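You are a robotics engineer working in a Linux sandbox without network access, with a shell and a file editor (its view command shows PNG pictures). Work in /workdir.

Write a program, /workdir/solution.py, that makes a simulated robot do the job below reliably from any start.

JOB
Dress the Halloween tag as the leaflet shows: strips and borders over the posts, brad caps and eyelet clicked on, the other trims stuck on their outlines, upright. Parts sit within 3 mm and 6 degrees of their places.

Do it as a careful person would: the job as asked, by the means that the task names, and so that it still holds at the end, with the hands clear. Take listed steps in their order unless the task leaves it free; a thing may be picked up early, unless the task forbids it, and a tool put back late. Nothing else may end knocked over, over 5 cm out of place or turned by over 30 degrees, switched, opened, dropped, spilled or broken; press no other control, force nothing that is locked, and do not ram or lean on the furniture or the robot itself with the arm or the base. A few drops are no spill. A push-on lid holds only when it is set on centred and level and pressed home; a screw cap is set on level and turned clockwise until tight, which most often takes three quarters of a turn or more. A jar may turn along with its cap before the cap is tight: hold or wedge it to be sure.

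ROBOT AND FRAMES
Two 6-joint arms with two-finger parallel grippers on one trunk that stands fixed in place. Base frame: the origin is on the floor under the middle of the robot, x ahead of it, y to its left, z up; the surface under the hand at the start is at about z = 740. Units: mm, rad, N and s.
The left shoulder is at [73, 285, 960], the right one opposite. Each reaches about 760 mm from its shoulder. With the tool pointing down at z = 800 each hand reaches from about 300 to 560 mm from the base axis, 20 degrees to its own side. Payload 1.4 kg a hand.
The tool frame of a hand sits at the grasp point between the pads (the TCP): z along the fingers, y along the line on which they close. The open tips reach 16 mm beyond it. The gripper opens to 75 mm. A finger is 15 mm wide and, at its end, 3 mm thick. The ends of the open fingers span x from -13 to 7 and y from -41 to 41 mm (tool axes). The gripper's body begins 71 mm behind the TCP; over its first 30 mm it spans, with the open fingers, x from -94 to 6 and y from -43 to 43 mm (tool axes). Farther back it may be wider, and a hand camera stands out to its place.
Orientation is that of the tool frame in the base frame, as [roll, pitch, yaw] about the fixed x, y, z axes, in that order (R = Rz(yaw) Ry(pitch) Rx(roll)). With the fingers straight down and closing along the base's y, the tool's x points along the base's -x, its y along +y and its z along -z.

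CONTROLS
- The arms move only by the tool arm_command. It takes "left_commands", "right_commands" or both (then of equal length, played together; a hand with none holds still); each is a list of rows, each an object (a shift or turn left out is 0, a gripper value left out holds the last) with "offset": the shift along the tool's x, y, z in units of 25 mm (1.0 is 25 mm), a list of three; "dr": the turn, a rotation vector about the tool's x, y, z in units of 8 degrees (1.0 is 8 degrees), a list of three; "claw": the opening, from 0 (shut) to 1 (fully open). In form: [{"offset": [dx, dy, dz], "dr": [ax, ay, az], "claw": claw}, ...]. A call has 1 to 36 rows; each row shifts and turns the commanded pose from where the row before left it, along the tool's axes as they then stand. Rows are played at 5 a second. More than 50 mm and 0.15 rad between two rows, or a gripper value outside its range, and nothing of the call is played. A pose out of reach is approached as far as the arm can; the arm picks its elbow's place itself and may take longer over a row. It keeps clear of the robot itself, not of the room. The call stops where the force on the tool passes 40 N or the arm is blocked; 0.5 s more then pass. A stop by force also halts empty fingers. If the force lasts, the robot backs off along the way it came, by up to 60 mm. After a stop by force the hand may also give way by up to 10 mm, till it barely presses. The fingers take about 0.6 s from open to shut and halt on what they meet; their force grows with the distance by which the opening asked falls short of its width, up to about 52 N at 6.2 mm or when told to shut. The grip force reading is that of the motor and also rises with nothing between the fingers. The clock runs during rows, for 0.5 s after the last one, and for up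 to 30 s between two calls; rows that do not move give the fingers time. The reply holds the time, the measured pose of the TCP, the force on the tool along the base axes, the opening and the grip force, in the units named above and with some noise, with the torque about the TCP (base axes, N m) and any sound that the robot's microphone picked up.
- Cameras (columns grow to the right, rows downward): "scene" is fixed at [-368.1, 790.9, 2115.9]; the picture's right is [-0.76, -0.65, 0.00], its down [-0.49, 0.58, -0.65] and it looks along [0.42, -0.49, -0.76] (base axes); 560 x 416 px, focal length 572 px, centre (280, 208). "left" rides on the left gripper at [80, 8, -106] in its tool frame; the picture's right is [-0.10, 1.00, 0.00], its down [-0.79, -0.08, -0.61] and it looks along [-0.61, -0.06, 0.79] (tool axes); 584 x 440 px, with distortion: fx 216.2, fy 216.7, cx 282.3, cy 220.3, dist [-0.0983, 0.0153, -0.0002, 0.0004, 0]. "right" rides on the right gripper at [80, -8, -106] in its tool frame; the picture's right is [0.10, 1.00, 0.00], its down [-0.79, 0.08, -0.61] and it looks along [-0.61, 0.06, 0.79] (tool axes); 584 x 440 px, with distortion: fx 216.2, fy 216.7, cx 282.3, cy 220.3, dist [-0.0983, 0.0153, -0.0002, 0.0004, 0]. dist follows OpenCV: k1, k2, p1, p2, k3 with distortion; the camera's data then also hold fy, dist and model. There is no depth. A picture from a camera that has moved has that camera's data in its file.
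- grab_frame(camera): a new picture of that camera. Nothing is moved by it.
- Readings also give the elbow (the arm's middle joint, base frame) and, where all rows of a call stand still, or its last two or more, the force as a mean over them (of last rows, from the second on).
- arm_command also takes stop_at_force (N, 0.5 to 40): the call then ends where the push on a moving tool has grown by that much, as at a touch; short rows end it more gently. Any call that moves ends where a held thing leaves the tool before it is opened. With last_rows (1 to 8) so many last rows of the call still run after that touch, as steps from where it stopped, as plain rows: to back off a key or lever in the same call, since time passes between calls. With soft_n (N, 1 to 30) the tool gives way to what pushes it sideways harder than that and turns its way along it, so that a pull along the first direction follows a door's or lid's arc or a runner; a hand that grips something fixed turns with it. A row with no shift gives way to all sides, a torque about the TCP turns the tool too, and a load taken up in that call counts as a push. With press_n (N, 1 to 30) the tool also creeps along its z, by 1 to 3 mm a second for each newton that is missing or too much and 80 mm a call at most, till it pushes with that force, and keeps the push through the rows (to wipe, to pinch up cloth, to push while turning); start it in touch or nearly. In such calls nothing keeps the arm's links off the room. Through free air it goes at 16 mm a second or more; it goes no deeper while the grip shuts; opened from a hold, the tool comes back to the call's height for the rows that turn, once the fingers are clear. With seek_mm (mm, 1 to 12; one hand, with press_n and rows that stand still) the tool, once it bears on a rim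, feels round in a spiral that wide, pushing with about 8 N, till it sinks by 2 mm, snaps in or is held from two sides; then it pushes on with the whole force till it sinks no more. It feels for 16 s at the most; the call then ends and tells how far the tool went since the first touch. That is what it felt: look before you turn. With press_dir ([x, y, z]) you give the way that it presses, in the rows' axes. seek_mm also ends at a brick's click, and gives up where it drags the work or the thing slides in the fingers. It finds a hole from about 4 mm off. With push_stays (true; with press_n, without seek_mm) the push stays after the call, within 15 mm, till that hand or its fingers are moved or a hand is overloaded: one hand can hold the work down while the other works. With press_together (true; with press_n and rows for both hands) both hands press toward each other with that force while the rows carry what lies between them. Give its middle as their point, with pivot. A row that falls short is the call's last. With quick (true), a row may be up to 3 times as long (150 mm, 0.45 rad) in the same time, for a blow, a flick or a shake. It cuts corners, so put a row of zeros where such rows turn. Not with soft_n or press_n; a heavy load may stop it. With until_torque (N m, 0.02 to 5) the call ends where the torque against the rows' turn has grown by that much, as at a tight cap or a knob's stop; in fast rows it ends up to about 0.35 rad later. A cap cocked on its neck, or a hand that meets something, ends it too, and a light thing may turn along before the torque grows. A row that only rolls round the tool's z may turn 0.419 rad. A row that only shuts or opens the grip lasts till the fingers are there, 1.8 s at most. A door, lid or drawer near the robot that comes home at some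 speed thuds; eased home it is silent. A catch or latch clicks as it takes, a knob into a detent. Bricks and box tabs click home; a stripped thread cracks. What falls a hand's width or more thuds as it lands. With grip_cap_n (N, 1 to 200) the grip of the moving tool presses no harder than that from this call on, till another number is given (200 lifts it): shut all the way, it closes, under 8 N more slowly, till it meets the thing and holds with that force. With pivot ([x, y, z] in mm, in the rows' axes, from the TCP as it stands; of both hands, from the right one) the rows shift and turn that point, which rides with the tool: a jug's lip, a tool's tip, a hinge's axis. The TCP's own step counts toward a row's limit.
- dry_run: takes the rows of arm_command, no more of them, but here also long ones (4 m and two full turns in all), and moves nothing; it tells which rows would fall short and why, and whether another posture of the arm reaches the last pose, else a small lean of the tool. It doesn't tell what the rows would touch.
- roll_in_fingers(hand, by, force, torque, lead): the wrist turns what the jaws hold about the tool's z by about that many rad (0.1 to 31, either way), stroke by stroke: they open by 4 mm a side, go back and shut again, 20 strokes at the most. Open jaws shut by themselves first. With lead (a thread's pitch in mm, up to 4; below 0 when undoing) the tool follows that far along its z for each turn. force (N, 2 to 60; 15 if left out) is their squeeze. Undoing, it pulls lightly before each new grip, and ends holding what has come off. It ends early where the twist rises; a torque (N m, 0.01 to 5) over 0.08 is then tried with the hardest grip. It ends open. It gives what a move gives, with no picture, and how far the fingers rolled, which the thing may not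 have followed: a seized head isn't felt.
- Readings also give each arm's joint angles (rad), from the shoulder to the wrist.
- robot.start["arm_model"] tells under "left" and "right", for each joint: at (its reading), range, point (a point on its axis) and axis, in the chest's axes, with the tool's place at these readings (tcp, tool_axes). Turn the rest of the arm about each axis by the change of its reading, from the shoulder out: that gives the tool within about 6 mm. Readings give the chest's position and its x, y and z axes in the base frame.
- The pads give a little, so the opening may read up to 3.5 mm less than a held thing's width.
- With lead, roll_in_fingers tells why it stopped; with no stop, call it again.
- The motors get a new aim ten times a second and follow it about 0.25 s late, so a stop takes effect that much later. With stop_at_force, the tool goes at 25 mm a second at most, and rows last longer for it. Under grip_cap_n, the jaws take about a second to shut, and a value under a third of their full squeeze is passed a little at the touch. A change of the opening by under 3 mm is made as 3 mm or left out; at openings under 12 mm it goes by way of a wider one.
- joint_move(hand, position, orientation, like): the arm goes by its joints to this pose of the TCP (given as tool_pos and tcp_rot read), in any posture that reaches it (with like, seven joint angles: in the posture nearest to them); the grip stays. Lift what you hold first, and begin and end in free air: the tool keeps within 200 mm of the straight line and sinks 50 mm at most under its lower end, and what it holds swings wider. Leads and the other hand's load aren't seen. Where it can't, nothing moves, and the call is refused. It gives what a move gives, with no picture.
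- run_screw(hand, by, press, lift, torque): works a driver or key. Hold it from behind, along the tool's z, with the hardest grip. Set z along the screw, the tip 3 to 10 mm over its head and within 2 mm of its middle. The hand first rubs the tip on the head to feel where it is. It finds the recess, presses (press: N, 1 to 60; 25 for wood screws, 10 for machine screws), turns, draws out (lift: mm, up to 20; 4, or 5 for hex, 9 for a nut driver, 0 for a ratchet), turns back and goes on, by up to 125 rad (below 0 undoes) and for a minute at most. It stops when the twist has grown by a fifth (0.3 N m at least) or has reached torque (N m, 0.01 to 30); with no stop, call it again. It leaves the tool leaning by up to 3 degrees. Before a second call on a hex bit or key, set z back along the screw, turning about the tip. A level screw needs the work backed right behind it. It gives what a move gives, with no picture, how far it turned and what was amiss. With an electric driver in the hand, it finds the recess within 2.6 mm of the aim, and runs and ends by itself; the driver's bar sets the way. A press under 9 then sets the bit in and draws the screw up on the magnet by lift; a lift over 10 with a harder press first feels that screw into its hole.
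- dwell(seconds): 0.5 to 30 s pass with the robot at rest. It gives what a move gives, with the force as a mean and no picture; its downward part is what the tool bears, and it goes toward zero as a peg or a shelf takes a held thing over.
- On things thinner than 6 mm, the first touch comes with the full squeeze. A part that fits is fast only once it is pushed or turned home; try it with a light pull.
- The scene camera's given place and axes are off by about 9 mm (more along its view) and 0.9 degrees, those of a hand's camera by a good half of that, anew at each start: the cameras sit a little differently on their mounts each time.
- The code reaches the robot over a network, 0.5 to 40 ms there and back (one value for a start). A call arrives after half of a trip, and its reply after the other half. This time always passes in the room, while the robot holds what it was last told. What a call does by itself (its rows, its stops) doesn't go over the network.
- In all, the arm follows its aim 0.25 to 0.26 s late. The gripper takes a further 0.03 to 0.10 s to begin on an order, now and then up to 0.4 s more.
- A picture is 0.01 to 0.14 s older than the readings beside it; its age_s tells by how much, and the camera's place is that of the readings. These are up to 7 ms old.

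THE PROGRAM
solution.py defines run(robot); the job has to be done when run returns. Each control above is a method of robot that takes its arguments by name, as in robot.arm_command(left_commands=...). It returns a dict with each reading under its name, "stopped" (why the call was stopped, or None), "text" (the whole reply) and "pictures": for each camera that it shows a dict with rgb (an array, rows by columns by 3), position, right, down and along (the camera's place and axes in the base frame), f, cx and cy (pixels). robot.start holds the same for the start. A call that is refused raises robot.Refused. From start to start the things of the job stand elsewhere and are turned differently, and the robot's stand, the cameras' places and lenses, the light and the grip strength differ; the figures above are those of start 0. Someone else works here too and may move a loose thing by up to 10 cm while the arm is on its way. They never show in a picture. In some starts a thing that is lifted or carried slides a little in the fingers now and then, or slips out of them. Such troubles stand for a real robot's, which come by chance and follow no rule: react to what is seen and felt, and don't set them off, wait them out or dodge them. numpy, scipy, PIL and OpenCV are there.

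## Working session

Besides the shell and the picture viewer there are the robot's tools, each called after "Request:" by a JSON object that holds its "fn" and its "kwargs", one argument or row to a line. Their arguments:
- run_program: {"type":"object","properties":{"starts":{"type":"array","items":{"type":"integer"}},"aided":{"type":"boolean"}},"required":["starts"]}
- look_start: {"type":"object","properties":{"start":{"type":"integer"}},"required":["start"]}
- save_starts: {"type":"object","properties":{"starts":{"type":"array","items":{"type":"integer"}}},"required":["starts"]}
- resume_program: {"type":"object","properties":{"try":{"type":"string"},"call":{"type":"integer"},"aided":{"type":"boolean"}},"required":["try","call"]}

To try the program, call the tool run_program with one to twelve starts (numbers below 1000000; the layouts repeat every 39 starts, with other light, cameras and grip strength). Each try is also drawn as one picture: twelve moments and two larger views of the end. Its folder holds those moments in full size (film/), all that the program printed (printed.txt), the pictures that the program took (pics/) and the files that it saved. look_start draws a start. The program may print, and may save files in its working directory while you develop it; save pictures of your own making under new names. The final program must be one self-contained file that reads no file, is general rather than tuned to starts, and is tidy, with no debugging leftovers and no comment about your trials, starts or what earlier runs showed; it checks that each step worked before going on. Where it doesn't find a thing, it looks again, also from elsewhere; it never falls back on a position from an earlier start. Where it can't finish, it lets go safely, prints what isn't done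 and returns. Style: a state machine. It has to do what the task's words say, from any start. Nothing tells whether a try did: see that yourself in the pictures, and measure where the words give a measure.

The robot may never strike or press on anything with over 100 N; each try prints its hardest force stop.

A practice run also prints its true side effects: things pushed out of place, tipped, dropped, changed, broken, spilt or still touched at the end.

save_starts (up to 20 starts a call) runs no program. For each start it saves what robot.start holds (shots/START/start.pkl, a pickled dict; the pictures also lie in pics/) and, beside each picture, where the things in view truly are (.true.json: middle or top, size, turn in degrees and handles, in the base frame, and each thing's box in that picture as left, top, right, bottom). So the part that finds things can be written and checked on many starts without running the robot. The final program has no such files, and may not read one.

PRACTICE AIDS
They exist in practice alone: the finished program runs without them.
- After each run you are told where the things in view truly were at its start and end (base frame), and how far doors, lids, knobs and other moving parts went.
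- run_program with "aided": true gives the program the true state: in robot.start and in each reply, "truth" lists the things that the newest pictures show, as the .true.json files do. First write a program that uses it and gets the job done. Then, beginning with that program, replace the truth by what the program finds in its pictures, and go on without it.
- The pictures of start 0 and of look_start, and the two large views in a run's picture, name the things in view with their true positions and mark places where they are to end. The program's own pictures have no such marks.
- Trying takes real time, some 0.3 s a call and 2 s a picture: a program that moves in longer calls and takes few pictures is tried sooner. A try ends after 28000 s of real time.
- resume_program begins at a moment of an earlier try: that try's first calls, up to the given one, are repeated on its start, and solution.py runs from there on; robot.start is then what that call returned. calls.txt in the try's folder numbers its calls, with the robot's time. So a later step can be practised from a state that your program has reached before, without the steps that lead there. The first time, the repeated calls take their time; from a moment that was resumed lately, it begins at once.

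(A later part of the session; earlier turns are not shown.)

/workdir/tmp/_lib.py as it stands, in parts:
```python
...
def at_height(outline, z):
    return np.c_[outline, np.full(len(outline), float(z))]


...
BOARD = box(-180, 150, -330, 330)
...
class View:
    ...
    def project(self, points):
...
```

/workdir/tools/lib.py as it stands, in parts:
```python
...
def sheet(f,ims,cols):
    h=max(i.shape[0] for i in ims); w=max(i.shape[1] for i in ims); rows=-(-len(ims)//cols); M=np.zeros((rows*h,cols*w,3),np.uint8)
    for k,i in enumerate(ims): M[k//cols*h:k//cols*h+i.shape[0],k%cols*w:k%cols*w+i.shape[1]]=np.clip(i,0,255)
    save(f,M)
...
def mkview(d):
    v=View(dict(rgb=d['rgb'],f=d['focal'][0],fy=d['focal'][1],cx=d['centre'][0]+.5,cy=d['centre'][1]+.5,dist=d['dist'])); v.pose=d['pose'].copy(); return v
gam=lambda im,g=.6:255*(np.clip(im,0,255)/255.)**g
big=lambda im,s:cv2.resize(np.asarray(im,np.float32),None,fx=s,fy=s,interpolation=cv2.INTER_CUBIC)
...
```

View /workdir/tmp/a.png

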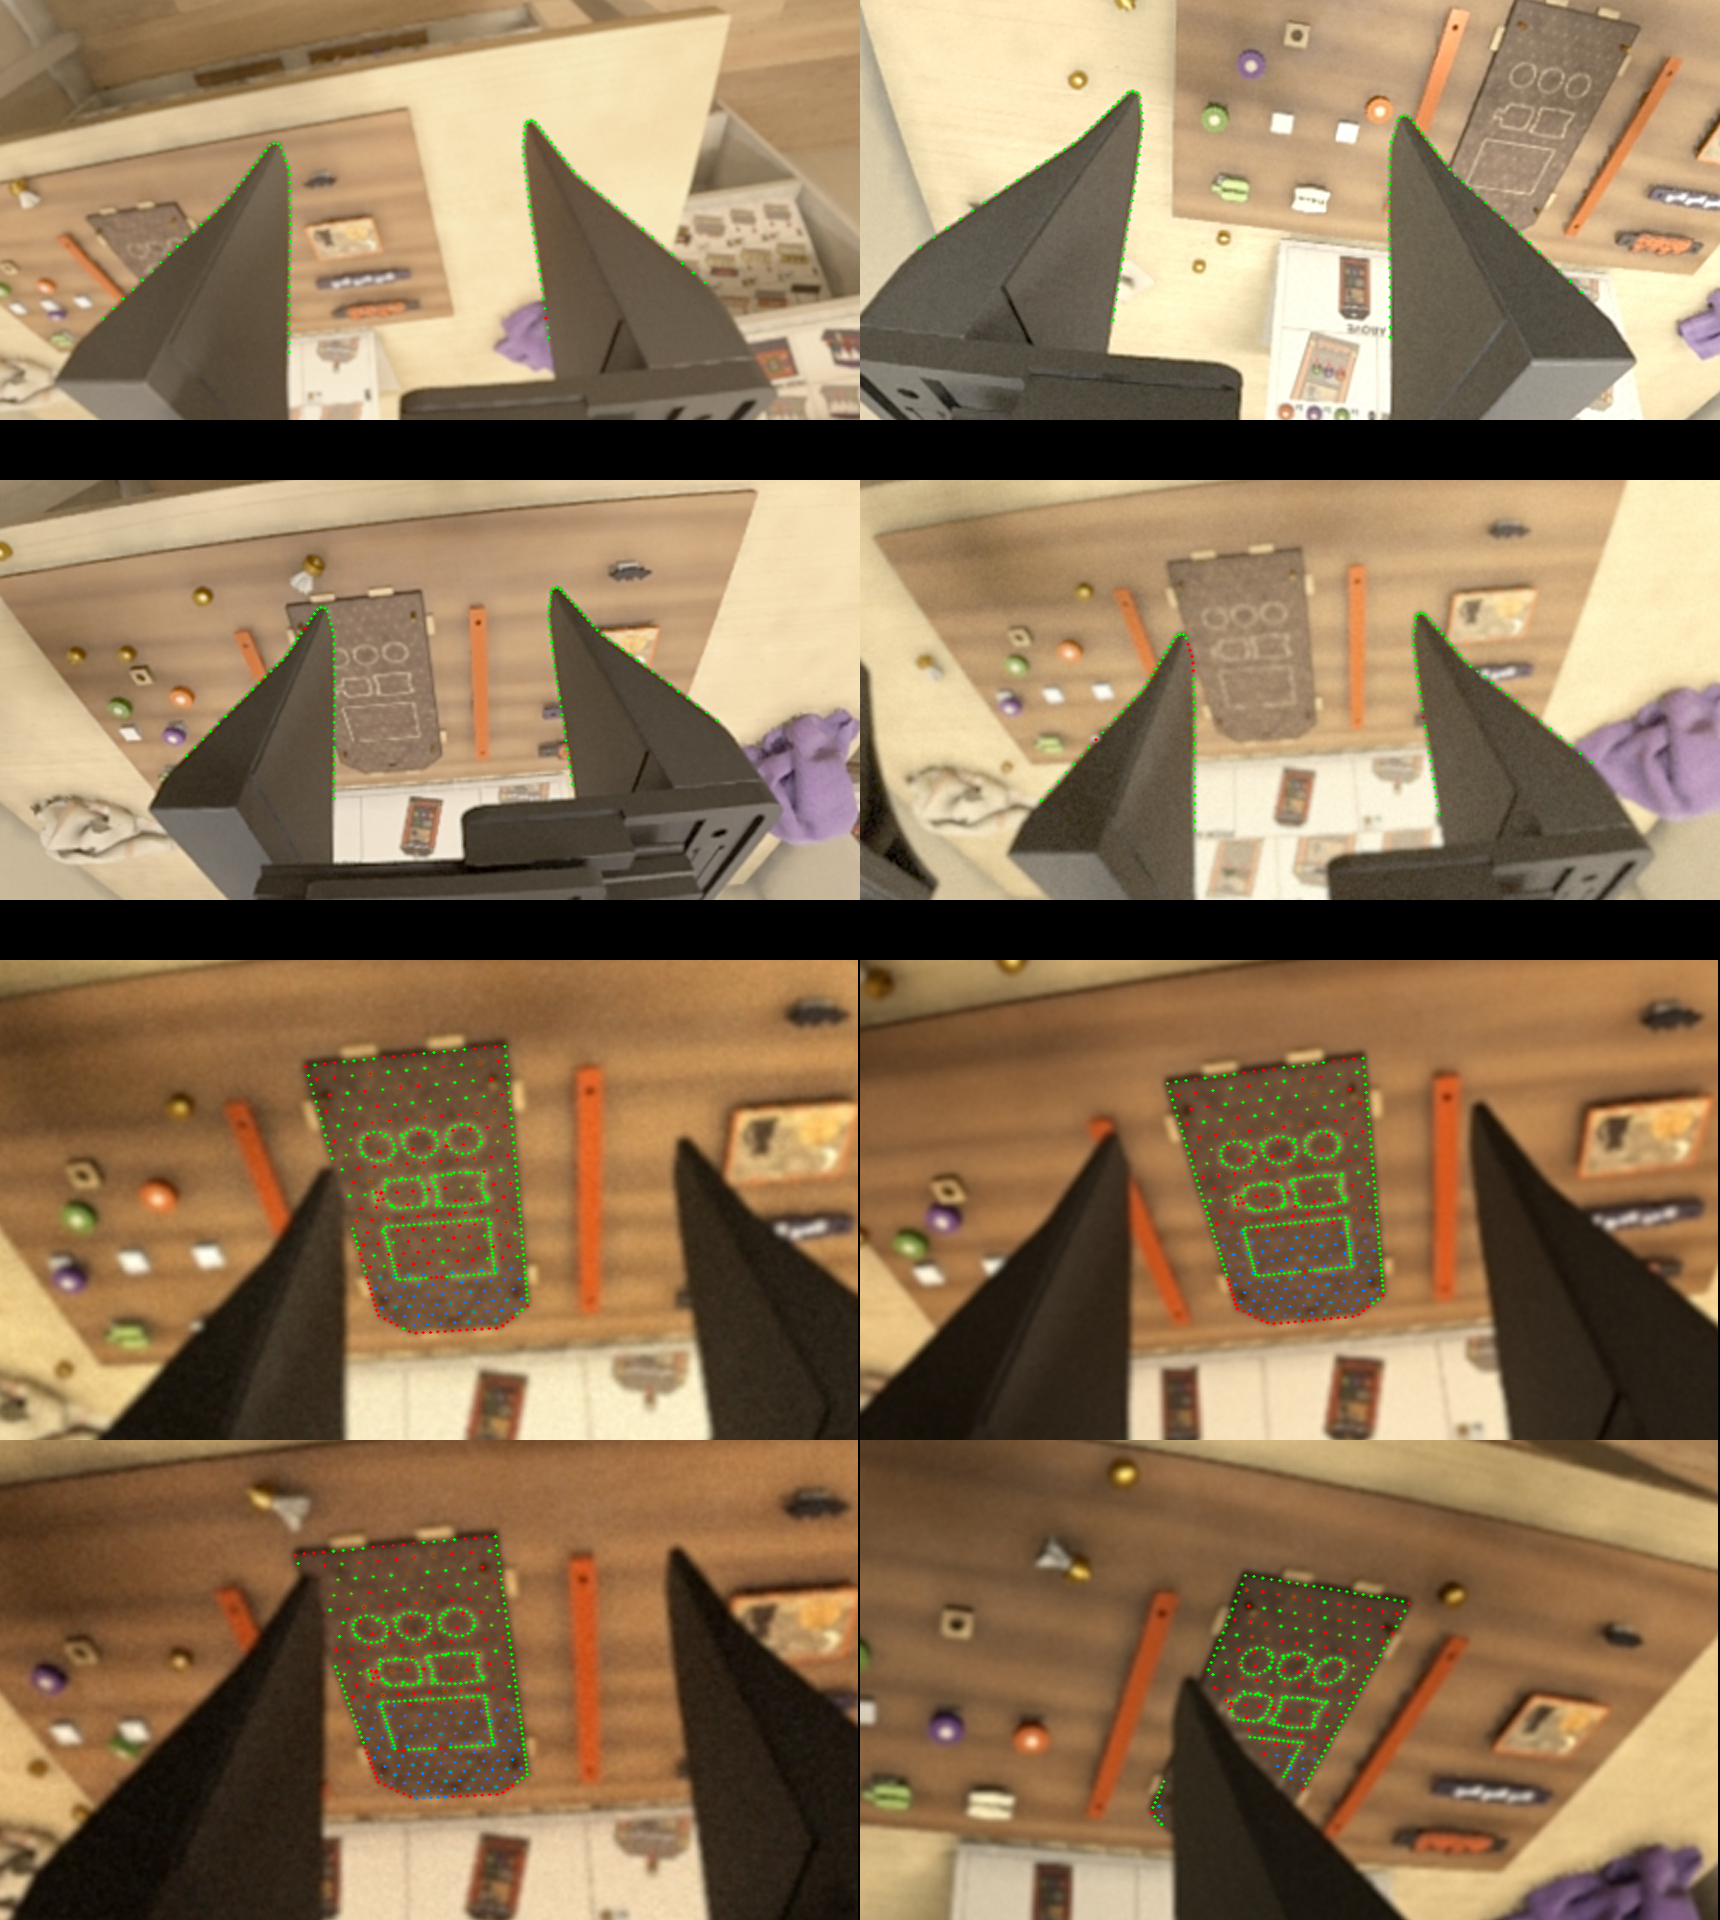

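```bash
cd /workdir; cat > tools/t2.py <<'E'
exec(open('/workdir/tools/lib.py').read())
L=pickle.load(open('runs/009_start0/log.pkl','rb'))
def line(im,v,a,b,c,s):
    P=v.project(np.linspace(a,b,40)); P=P[(abs(P)<2000).all(1)]
    cv2.polylines(im,[((P+.5)*s).astype(np.int32)],False,c,1,cv2.LINE_AA)
ims=[]
for d in [[d for d in L if d['tag']=='sees'][0],[d for d in L if d['tag']=='cal'][-2],L[0],[d for d in L if d['tag']=='claw'][-1]]:
    v=mkview(d); s=1.6; im=np.ascontiguousarray(big(gam(v.rgb),s).clip(0,255).astype(np.uint8))
    B=at_height(np.r_[BOARD,BOARD[:1]],-5)
    for a,b in zip(B,B[1:]): line(im,v,a,b,(0,255,0),s)
    for y in (-205,205): line(im,v,(168,y,-13),(352,y,253),(255,0,0),s)
    line(im,v,(168,-205,-13),(168,205,-13),(255,0,0),s)
    line(im,v,(-235,-600,-13),(-235,600,-13),(0,0,255),s)
    for x,z in ((130,893),(130,863)): line(im,v,(x-390,-400,z-753),(x-390,400,z-753),(255,0,255),s)
    ims.append(im)
sheet('tmp/a.png',ims,2)
E
python3 tools/t2.py
```

```text
(no output)
```

View /workdir/tmp/a.png

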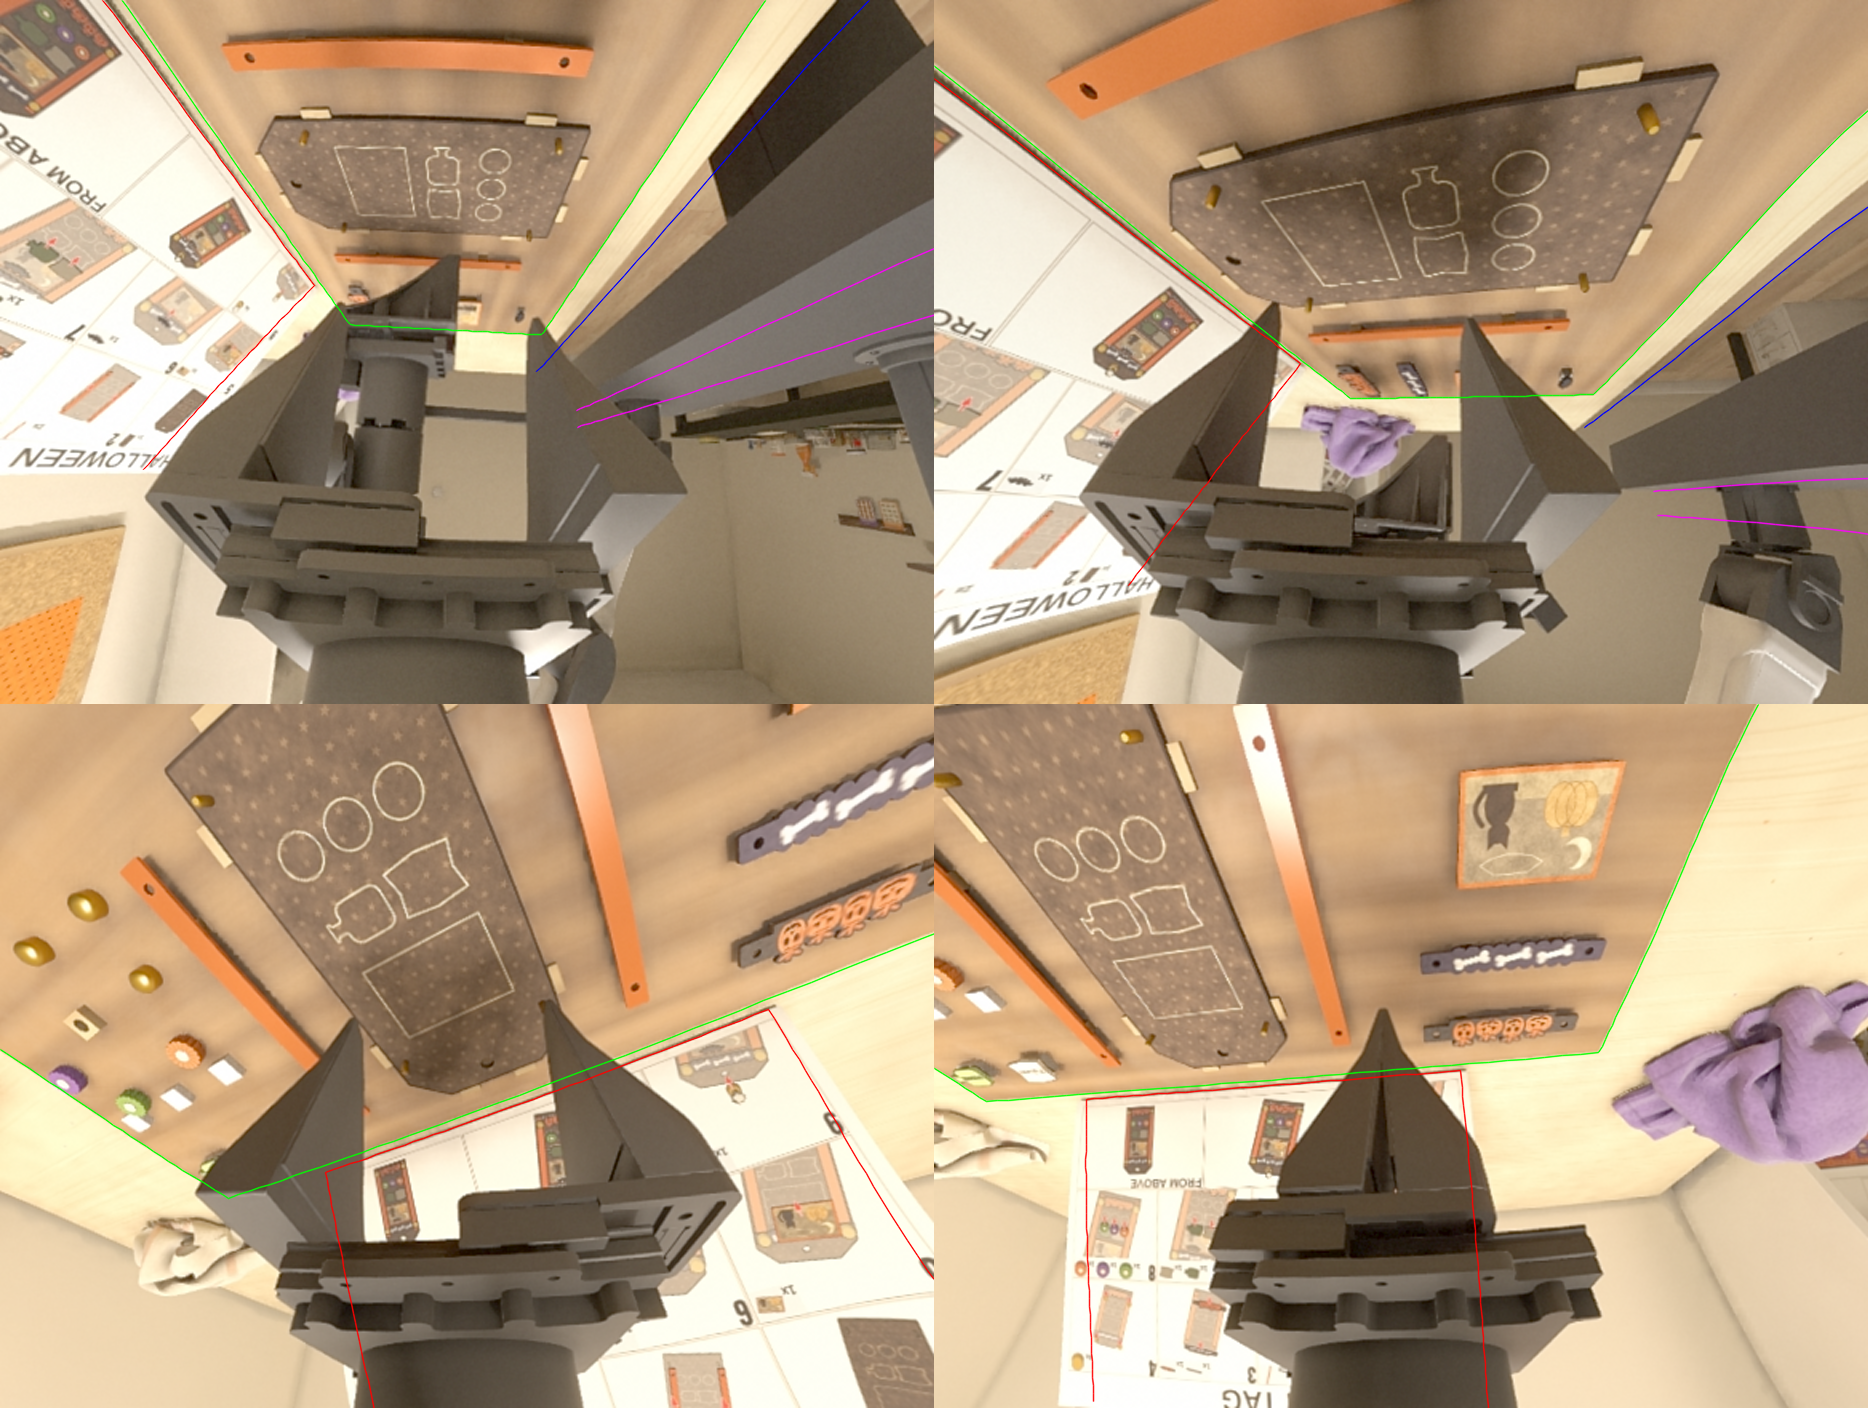

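```bash
cd /workdir && ls -la . src dev tools && cat src/a_geometry.py src/b_kit.py
```

```text
.:
total 68
drwxr-xr-x 10 agent agent  4096 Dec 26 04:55 .
drwxr-xr-x 22 root  root   4096 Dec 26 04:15 ..
drwxr-xr-x  2 agent agent  4096 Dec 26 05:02 dev
drwxr-xr-x  2 agent agent  4096 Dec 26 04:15 pics
drwxr-xr-x 13 agent agent  4096 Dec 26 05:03 runs
drwxr-xr-x 41 agent agent  4096 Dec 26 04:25 shots
-rw-r--r--  1 agent agent 26360 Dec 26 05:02 solution.py
drwxr-xr-x  2 agent agent  4096 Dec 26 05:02 src
drwxr-xr-x  3 agent agent  4096 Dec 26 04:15 start0
drwxr-xr-x  2 agent agent  4096 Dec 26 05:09 tmp
drwxr-xr-x  2 agent agent  4096 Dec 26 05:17 tools

dev:
total 32
drwxr-xr-x  2 agent agent 4096 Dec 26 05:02 .
drwxr-xr-x 10 agent agent 4096 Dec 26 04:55 ..
-rw-r--r--  1 agent agent 1176 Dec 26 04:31 e2.py
-rw-r--r--  1 agent agent 1837 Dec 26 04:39 e3.py
-rw-r--r--  1 agent agent  958 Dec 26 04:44 e4.py
-rw-r--r--  1 agent agent 1806 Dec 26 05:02 e5.py
-rw-r--r--  1 agent agent 1877 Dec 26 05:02 x1.py
-rw-r--r--  1 agent agent 2763 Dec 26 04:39 xlib.py

src:
total 52
drwxr-xr-x  2 agent agent  4096 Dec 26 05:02 .
drwxr-xr-x 10 agent agent  4096 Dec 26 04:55 ..
-rw-r--r--  1 agent agent  4371 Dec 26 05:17 a_geometry.py
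-rw-r--r--  1 agent agent  9682 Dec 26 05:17 b_kit.py
-rw-r--r--  1 agent agent 11192 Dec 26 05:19 c_vision.py
-rw-r--r--  1 agent agent  9992 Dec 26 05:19 d_arm.py

tools:
total 96
drwxr-xr-x  2 agent agent 4096 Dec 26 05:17 .
drwxr-xr-x 10 agent agent 4096 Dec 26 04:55 ..
-rw-r--r--  1 agent agent 1418 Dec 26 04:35 ba.py
-rw-r--r--  1 agent agent 3892 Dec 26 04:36 ba2.py
-rw-r--r--  1 agent agent 1201 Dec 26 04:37 ba3.py
-rw-r--r--  1 agent agent 1697 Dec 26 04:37 ba4.py
-rw-r--r--  1 agent agent  603 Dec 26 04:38 ba5.py
-rw-r--r--  1 agent agent  216 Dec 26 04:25 crop.py
-rw-r--r--  1 agent agent 3813 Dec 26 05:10 fing.py
-rw-r--r--  1 agent agent  488 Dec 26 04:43 fr.py
-rw-r--r--  1 agent agent  388 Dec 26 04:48 fr2.py
-rw-r--r--  1 agent agent  726 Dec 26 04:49 fr3.py
-rw-r--r--  1 agent agent 2390 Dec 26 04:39 kfit.py
-rw-r--r--  1 agent agent 2167 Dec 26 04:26 kin.py
-rw-r--r--  1 agent agent 3034 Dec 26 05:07 lib.py
-rw-r--r--  1 agent agent  736 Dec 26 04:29 mont.py
-rw-r--r--  1 agent agent 1340 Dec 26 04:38 mos.py
-rw-r--r--  1 agent agent  964 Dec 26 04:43 plt.py
-rw-r--r--  1 agent agent  583 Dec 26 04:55 t1.py
-rw-r--r--  1 agent agent  921 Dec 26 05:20 t2.py
-rw-r--r--  1 agent agent  650 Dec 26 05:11 t3.py
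-rw-r--r--  1 agent agent  964 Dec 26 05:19 t4.py
-rw-r--r--  1 agent agent  457 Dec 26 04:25 tab.py
-rw-r--r--  1 agent agent 1842 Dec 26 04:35 vis.py
"""Dress the Halloween tag with two arms and their hand cameras.

All work is done in the tag's frame: the origin is the middle of its top face, x points
to the eyelet end, z up.  The tag's print tells each hand where it truly is; the kit's
parts are known by their shapes and prints and are looked for in the pictures.
Lengths are in mm, angles in rad unless a name says degrees, poses are 4 x 4 matrices.
"""
import functools
import itertools
import math
from dataclasses import dataclass, field

import cv2
import numpy as np
from scipy.spatial import ConvexHull
from scipy.spatial.transform import Rotation

cv2.setNumThreads(1)

# ---------------------------------------------------------------- geometry

EX, EY, EZ = np.eye(3)
DEG = math.pi / 180


def rot(vector):
    return cv2.Rodrigues(np.asarray(vector, float))[0]


def rotvec(matrix):
    return Rotation.from_matrix(matrix[:3, :3]).as_rotvec()


def frame(position=(0, 0, 0), rotation=None):
    pose = np.eye(4)
    pose[:3, 3] = position
    if rotation is not None:
        pose[:3, :3] = rotation
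    return pose


def flat(x, y, z, yaw=0.0):
    return frame((x, y, z), rot(EZ * yaw))


def inv(pose):
    return frame(-pose[:3, 3] @ pose[:3, :3], pose[:3, :3].T)


def carry(pose, points):
    return np.asarray(points, float) @ pose[:3, :3].T + pose[:3, 3]


def shifted(pose, by):
    return frame(by) @ pose


def twist(six):
    return frame(six[:3], rot(six[3:]))


def untwist(pose):
    return np.r_[pose[:3, 3], rotvec(pose)]


def blend(a, b, share):
    turn = rot(rotvec(b[:3, :3] @ a[:3, :3].T) * share)
    return frame(a[:3, 3] + (b[:3, 3] - a[:3, 3]) * share, turn @ a[:3, :3])


def unit(vector):
    vector = np.asarray(vector, float)
    return vector / (np.linalg.norm(vector, axis=-1, keepdims=True) + 1e-12)


def norm(vector):
    return float(np.linalg.norm(vector))


def angle_between(a, b):
    return math.acos(np.clip(unit(a) @ unit(b), -1, 1))


def yaw_of(pose):
    return math.atan2(pose[1, 0], pose[0, 0])


def spread(mm, degrees):
    """Covariance of a pose from the scatter of its place and its turn, one value or three each."""
    return np.diag(np.r_[np.ones(3) * mm, np.ones(3) * degrees * DEG] ** 2)


def ring(radius, count=24, centre=(0, 0)):
    angle = np.arange(count) * 2 * math.pi / count
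    return np.c_[np.cos(angle), np.sin(angle)] * radius + centre


def box(x0, x1, y0, y1):
    return np.array([[x0, y0], [x1, y0], [x1, y1], [x0, y1]], float)


def mirrored(*numbers):
    """A closed outline from its half with y >= 0."""
    half = pairs(*numbers)
    return np.r_[half, [p * (1, -1) for p in half[::-1] if p[1] != 0]]


def union(*outlines):
    """The outline of several that overlap."""
    canvas = np.zeros((1400, 1400), np.uint8)
    for outline in outlines:
        cv2.fillPoly(canvas, [np.round(np.asarray(outline) * 10 + 700).astype(np.int32)], 1)
    contour = max(cv2.findContours(canvas, cv2.RETR_EXTERNAL, cv2.CHAIN_APPROX_NONE)[0], key=len)
    return (cv2.approxPolyDP(contour, 1.5, True)[:, 0] - 700) / 10


def pairs(*numbers):
    return np.reshape(numbers, (-1, 2)).astype(float)


def at_height(outline, z):
    return np.c_[outline, np.full(len(outline), float(z))]


def prism(outline, z0, z1):
    return np.r_[at_height(outline, z0), at_height(outline, z1)]


def lathe(*profile):
    return np.concatenate([at_height(ring(radius, 32), z) for radius, z in profile])


class Solid:
    """A convex body."""

    def __init__(self, corners, tint=None):
        hull = ConvexHull(corners)
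        self.corners = np.asarray(corners, float)[hull.vertices]
        self.planes = np.unique(hull.equations.round(5), axis=0)
        self.tint = tint

    def depth(self, points):
        """Distance outside the body (a lower bound near edges); negative inside."""
        return (points @ self.planes[:, :3].T + self.planes[:, 3]).max(-1)

    def hides(self, eye, points, margin=0.0):
        """Which of the points lie behind this body, grown by the margin, seen from the eye."""
        start = self.planes[:, :3] @ eye + self.planes[:, 3] - margin
        slope = (points - eye) @ self.planes[:, :3].T
        cross = -start / np.where(abs(slope) < 1e-9, 1e-9, slope)
        enter = np.where(slope < 0, cross, 0).max(1)
        leave = np.where(slope >= 0, cross, 1).min(1)
        return (enter < leave) & (enter < 1)


# ---------------------------------------------------------------- the kit

TABLE_Z, BOARD_Z, STAND_Z = -13.0, -5.0, 3.0        # heights in the tag's frame
BOARD = box(-180, 150, -330, 330)

# Tints: the change of log colour (r, g, b) from outside a patch to inside it.
LIGHT, DARK = np.array([1, 1, 1]) / 3, np.array([-1, -1, -1]) / 3
GOLD, ORANGE, RED = np.array([0, 0.6, -0.6]), np.array([0.7, -0.3, -0.4]), np.array([1.0, 0, 0])
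PURPLE, GREEN, WHITE = np.array([0, -0.8, 0.8]), np.array([-1.0, 1.0, 0]), np.array([-0.5, 0, 1.0])
NO_PROBES = np.zeros((0, 14))


def probe_rows(points, along, outward, tint, width=0.0, room=99.0):
    """Probes: place, direction along and out of the edge, tint, width (lines only), free room beside it."""
    return np.c_[points, along, outward, np.tile(np.r_[tint, width, room], (len(points), 1))]


def edge(outline, z, tint, pitch=2.0, **kind):
    """Probes round a closed outline at height z."""
    outline = np.asarray(outline, np.float32)
    if cv2.contourArea(outline, oriented=True) < 0:
        outline = outline[::-1]
    outline = at_height(np.r_[outline, outline[:1]], z)
    sides = np.diff(outline, axis=0)
    run = np.r_[0, np.cumsum(np.linalg.norm(sides, axis=1))]
    count = max(6, round(run[-1] / pitch))
    marks = (np.arange(count) + 0.5) / count * run[-1]
    points = np.stack([np.interp(marks, run, outline[:, k]) for k in range(3)], 1)
    along = unit(sides)[np.searchsorted(run, marks) - 1]
    return probe_rows(points, along, np.cross(along, EZ), tint, **kind)


def dots(centres, size, room):
    points = at_height(centres, 0)
    return np.concatenate([probe_rows(points, np.tile(a, (len(points), 1)), np.tile(b, (len(points), 1)),
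                                      LIGHT, size, room) for a, b in ((EX, EY), (EY, EX))])


class Shape:
    """What a thing looks like.

    marks: edges printed on its top; rim: the top edge of a wall that reaches down to z = 0;
    solids: convex bodies, of which those with a tint are known by their outline.
    """

    def __init__(self, marks=(), rim=(), solids=(), contrast=0.15, facing_up=True):
        self.marks, self.rim = np.concatenate([NO_PROBES, *marks]), np.concatenate([NO_PROBES, *rim])
        self.solids, self.contrast, self.facing_up = solids, contrast, facing_up


@dataclass
class Kind:
    """A sort of part.  Its own frame lies at the middle of its underside, x toward the tag's top."""
    name: str
    shape: Shape
    outline: np.ndarray
    height: float
    grips: list = field(default_factory=list)       # x, y, heading of the closing line (degrees), width
    tint: np.ndarray = None                         # round parts are found by their colour

    @property
    def radius(self):
        return float(np.linalg.norm(self.outline, axis=1).max())

    @property
    def round(self):
        return self.tint is not None


TAG_OUTLINE = mirrored(120, 36, 96, 60, -120, 60)
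POSTS, POST_HEIGHT, EYELET_HOLE = pairs(76, 50, 76, -50, -100, 50, -100, -50), 11.5, (104, 0)
STARS = np.array([(11 * i, 11 * j + 5.5 * (i % 2)) for i in range(-10, 11) for j in range(-5, 6 - i % 2)])
STARS = STARS[STARS[:, 0] + abs(STARS[:, 1]) < 150]
PLAQUE = mirrored(14.1, 0, 11.9, 17.5, 0, 15.0, -11.9, 17.5, -14.1, 0)
BOTTLE = mirrored(17.4, 6, 15.7, 10.2, 11.5, 11.8, -3.5, 11.8, -7.6, 10.2, -9.3, 6, -9.8, 3, -15.5, 3, -16.2, 5,
                  -17.6, 5)[:, ::-1]
TAG_LINES = [box(7, 59, -37.1, 37.1), PLAQUE + (-20, 20.5), BOTTLE + (-20, -20.5),
             *(ring(11.1, 32, (-59, y)) for y in (28, 0, -28))]
TAG = Shape([*(edge(line, 0, LIGHT, 4, width=1.0, room=12) for line in TAG_LINES), dots(STARS, 3.0, 4.5),
             edge(mirrored(119.4, 35.8, 95.8, 59.4, -119.4, 59.4), 0, DARK, 6, width=1.2, room=6)], contrast=0.07)
TAG_BODY = Shape([edge(TAG_OUTLINE, 0, DARK, 6)], contrast=0.12)


def holes(*centres):
    return [edge(ring(2.85, 16, centre), 3, DARK, 1.5, room=4) for centre in centres]


def strip_kind():
    outline = box(-102, 102, -7, 7)
    ends = edge(outline, 3, ORANGE, 1.5)
    shape = Shape(holes((88, 0), (-88, 0)), [edge(outline, 3, ORANGE, 4), ends[abs(ends[:, 0]) > 101]], contrast=0.1)
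    return Kind("strip", shape, outline, 3, [(x, 0, 90, 14) for x in (0, -25, -50)])


def bone_kind():
    bone = union(pairs(-4.3, 7.6, 0.1, 8.8, 4.3, -7.6, -0.1, -8.8),
                 *(ring(2.9, 24, np.multiply(centre, side)) for centre in ((-0.5, 8.7), (-3.7, 7.8)) for side in (1, -1)))
    outline = union(box(-7.5, 7.5, -60, 60), *(ring(5, 24, (x, y * 8.9)) for x in (-5, 5) for y in range(-4, 5)))
    shape = Shape([*(edge(bone + (0, y), 3, LIGHT, room=4) for y in (27, 0, -27)), *holes((0, 50), (0, -50))],
                  [edge(outline, 3, -RED, 2.5)])
    return Kind("bone border", shape, outline, 3, [(0, y, 0, 20) for y in (0, 18, -18, 31, -31)])


def pumpkin_kind():
    wide = mirrored(4.2, 0, 3.6, 5.8, 0.3, 9.3, -4, 10.6, -8, 9.7, -11.2, 6.6, -12.3, 0)
    tall = mirrored(7.4, 0, 7.1, 4, 4, 7, -2, 8.4, -7, 7.6, -11, 4.7, -12.3, 0)
    outline = np.r_[pairs(15.3, -29, 13.7, 15, 10.5, 36), mirrored(6.6, 38, 6.6, 60, -9.2, 60, -9.2, 40, -14.3, 40)]
    rim = edge(outline, 3, -RED, 2.5)
    bodies = np.concatenate([edge(body + (0, y), 3, RED, room=5)
                             for body, y in ((wide, 28.6), (tall, 9.5), (wide, -9.4), (tall, -28.7))])
    clear = (abs(bodies[:, 7]) < 0.8) | (abs(bodies[:, 1]) > 35)
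    eyes = [edge(ring(1, 12) * (2.6, 1.5) + (-0.1, y), 3, -RED, room=3) for y in (12.5, 6.4, -25.6, -31.6)]
    shape = Shape([bodies[clear], *eyes, *holes((0, 50), (0, -50))], [rim[rim[:, 0] < 6.7]])
    return Kind("pumpkin border", shape, outline, 3, [(0, y, 0, 29) for y in (9, -29)])


def cat_kind():
    cat = pairs(7.8, -13.2, 5.2, -16.3, 5.3, -20, 7.8, -23.3, 0, -23.8, -3.4, -22, -7, -25, -12, -26.2, -17.7, -25.3,
                -18, -27.3, -21.1, -27.3, -21.1, -11.2, -17.7, -11.2, -17.4, -12.7, -12, -11.8, -7, -13, -3.5, -15.4, 0, -12.8)
    moon = pairs(21, 22.3, 21, 26.5, 18, 30.6, 13, 32.2, 8, 30.7, 5, 26.5, 4.7, 23, 5.8, 20, 8.3, 17.4, 7.8, 22, 10, 25.3,
                 14, 26.7, 18, 25.6)
    outline = box(-27, 27, -38, 38)
    shape = Shape([edge(cat, 5, DARK, 1.5), edge(moon, 5, LIGHT, 3, room=4), edge(box(-24.6, 24.6, -35.4, 35.4), 5, -ORANGE, 4)],
                  [edge(outline, 5, ORANGE, 4)], contrast=0.1)
    return Kind("cat picture", shape, outline, 5, [(0, y, 0, 54) for y in (0, 14, -14, 26, -26)])


def bat_kind():
    outline = mirrored(6, 2.7, 3.3, 3, 3.3, 6, 5.5, 9, -0.5, 17.5, -1, 12.7, -4.5, 10.2, -3.3, 7.3, -5.7, 4.2, -6.1, 0)
    return Kind("bat", Shape(rim=[edge(outline, 7, DARK, 1.2)], contrast=0.25), outline, 7, [(0, 0, 0, 12), (0, 0, 90, 35)])


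def label_kind(name, face, tint, grips):
    outline = face * (np.ptp(face, axis=0) + 1.8) / np.ptp(face, axis=0)
    return Kind(name, Shape([edge(face, 7, tint, 1.5)], contrast=0.25), outline, 7, grips)


def rosette_kind(name, tint):
    shape = Shape([edge(ring(4.55), 13, WHITE, 1.2, room=5)], solids=[Solid(lathe((11.35, 0), (11.35, 13)), tint)])
    return Kind(name, shape, ring(11.6), 13, tint=tint)


STRIP, BONES, PUMPKINS, CAT, BAT = strip_kind(), bone_kind(), pumpkin_kind(), cat_kind(), bat_kind()
POISON = label_kind("poison label", PLAQUE, LIGHT, [(0, 0, 0, 30), (0, 0, 90, 32)])
VENOM = label_kind("venom label", BOTTLE, np.array([0, 1.0, 0]), [(0, 4, 0, 25), (0, 0, 90, 37)])
ROSETTES = [rosette_kind("orange rosette", ORANGE), rosette_kind("purple rosette", PURPLE), rosette_kind("green rosette", GREEN)]
CAP = Kind("brad cap", Shape(solids=[Solid(lathe((8, 0), (8, 9), (6.5, 10.8), (3.5, 11.8), (0.1, 12.1)), GOLD)]),
           ring(8), 12, tint=GOLD)
EYELET = Kind("eyelet", Shape(solids=[Solid(lathe((9, 0), (9, 9)), GOLD), Solid(lathe((4.3, -4.5), (4.3, 0)), GOLD),
                                      Solid(lathe((3.2, 11), (9.3, 26)), WHITE)]), ring(9), 27, tint=GOLD)
STAND = Kind("stand", Shape([edge(box(-9, 9, -9, 9), 8, LIGHT)]), box(-9, 9, -9, 9), 8)

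# The hand, in the tool's frame, with y counted from a finger's inner face.
TIP, TIP_HALF_WIDTH = 14.8, 7.0
FINGER_EDGE = np.array([(6.5, 22.9, -50.0), (6.6, 15.6, -32.5), (6.4, 7.5, -13.0), (6.4, 5.1, 0.3), (6.5, 2.6, 14.0),
                        (5.3, 0.4, 14.9), (-4.4, 0.0, 14.1), (-17.1, 0.1, 0.4), (-30.1, 1.0, -14.2), (-43.4, 1.9, -28.8)])
FINGER_CUTS = np.array([(TIP, -7, 7, 0, 3), (8, -12, 7, 0, 4), (0, -18, 7, 0, 5.3), (-13, -32, 7, 0.5, 8),
                        (-32, -60, 7, 1, 16), (-43, -92, 8, 2, 21), (-66, -92, 11, 3, 24)])     # z, x range, y range
FINGER_SOLIDS = [[Solid(np.concatenate([at_height(box(*cut[1:]) * (1, side), cut[0]) for cut in cuts]))
                  for cuts in (FINGER_CUTS[:4], FINGER_CUTS[3:])] for side in (1, -1)]
HAND_BODY = Solid(prism(box(-94, 11, -45, 45), -190, -64))
CAMERA_BODY = Solid(prism(box(66, 102, -24, 24), -138, -97))


def finger_shape(gap):
    """The outlines that the two fingers show to their own camera."""
    groups = []
    for side in (1, -1):
        corners = (FINGER_EDGE + EY * gap / 2) * (1, side, 1)
        for a, b in zip(corners, corners[1:]):
            count = 2 + int(norm(b - a) / 3.5)
            points = a + (b - a) * (np.arange(count)[:, None] + 0.5) / count
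            along = np.tile(unit(b - a), (count, 1))
            groups.append(probe_rows(points, along, -side * unit(np.cross(along, points - (80, 0, -106))), DARK))
    return Shape(groups, contrast=0.25, facing_up=False)


def hand_blockers(tool, gap):
    return [(HAND_BODY, tool)] + [(solid, tool @ frame(EY * side * gap / 2))
                                  for side, solids in zip((1, -1), FINGER_SOLIDS) for solid in solids]
```

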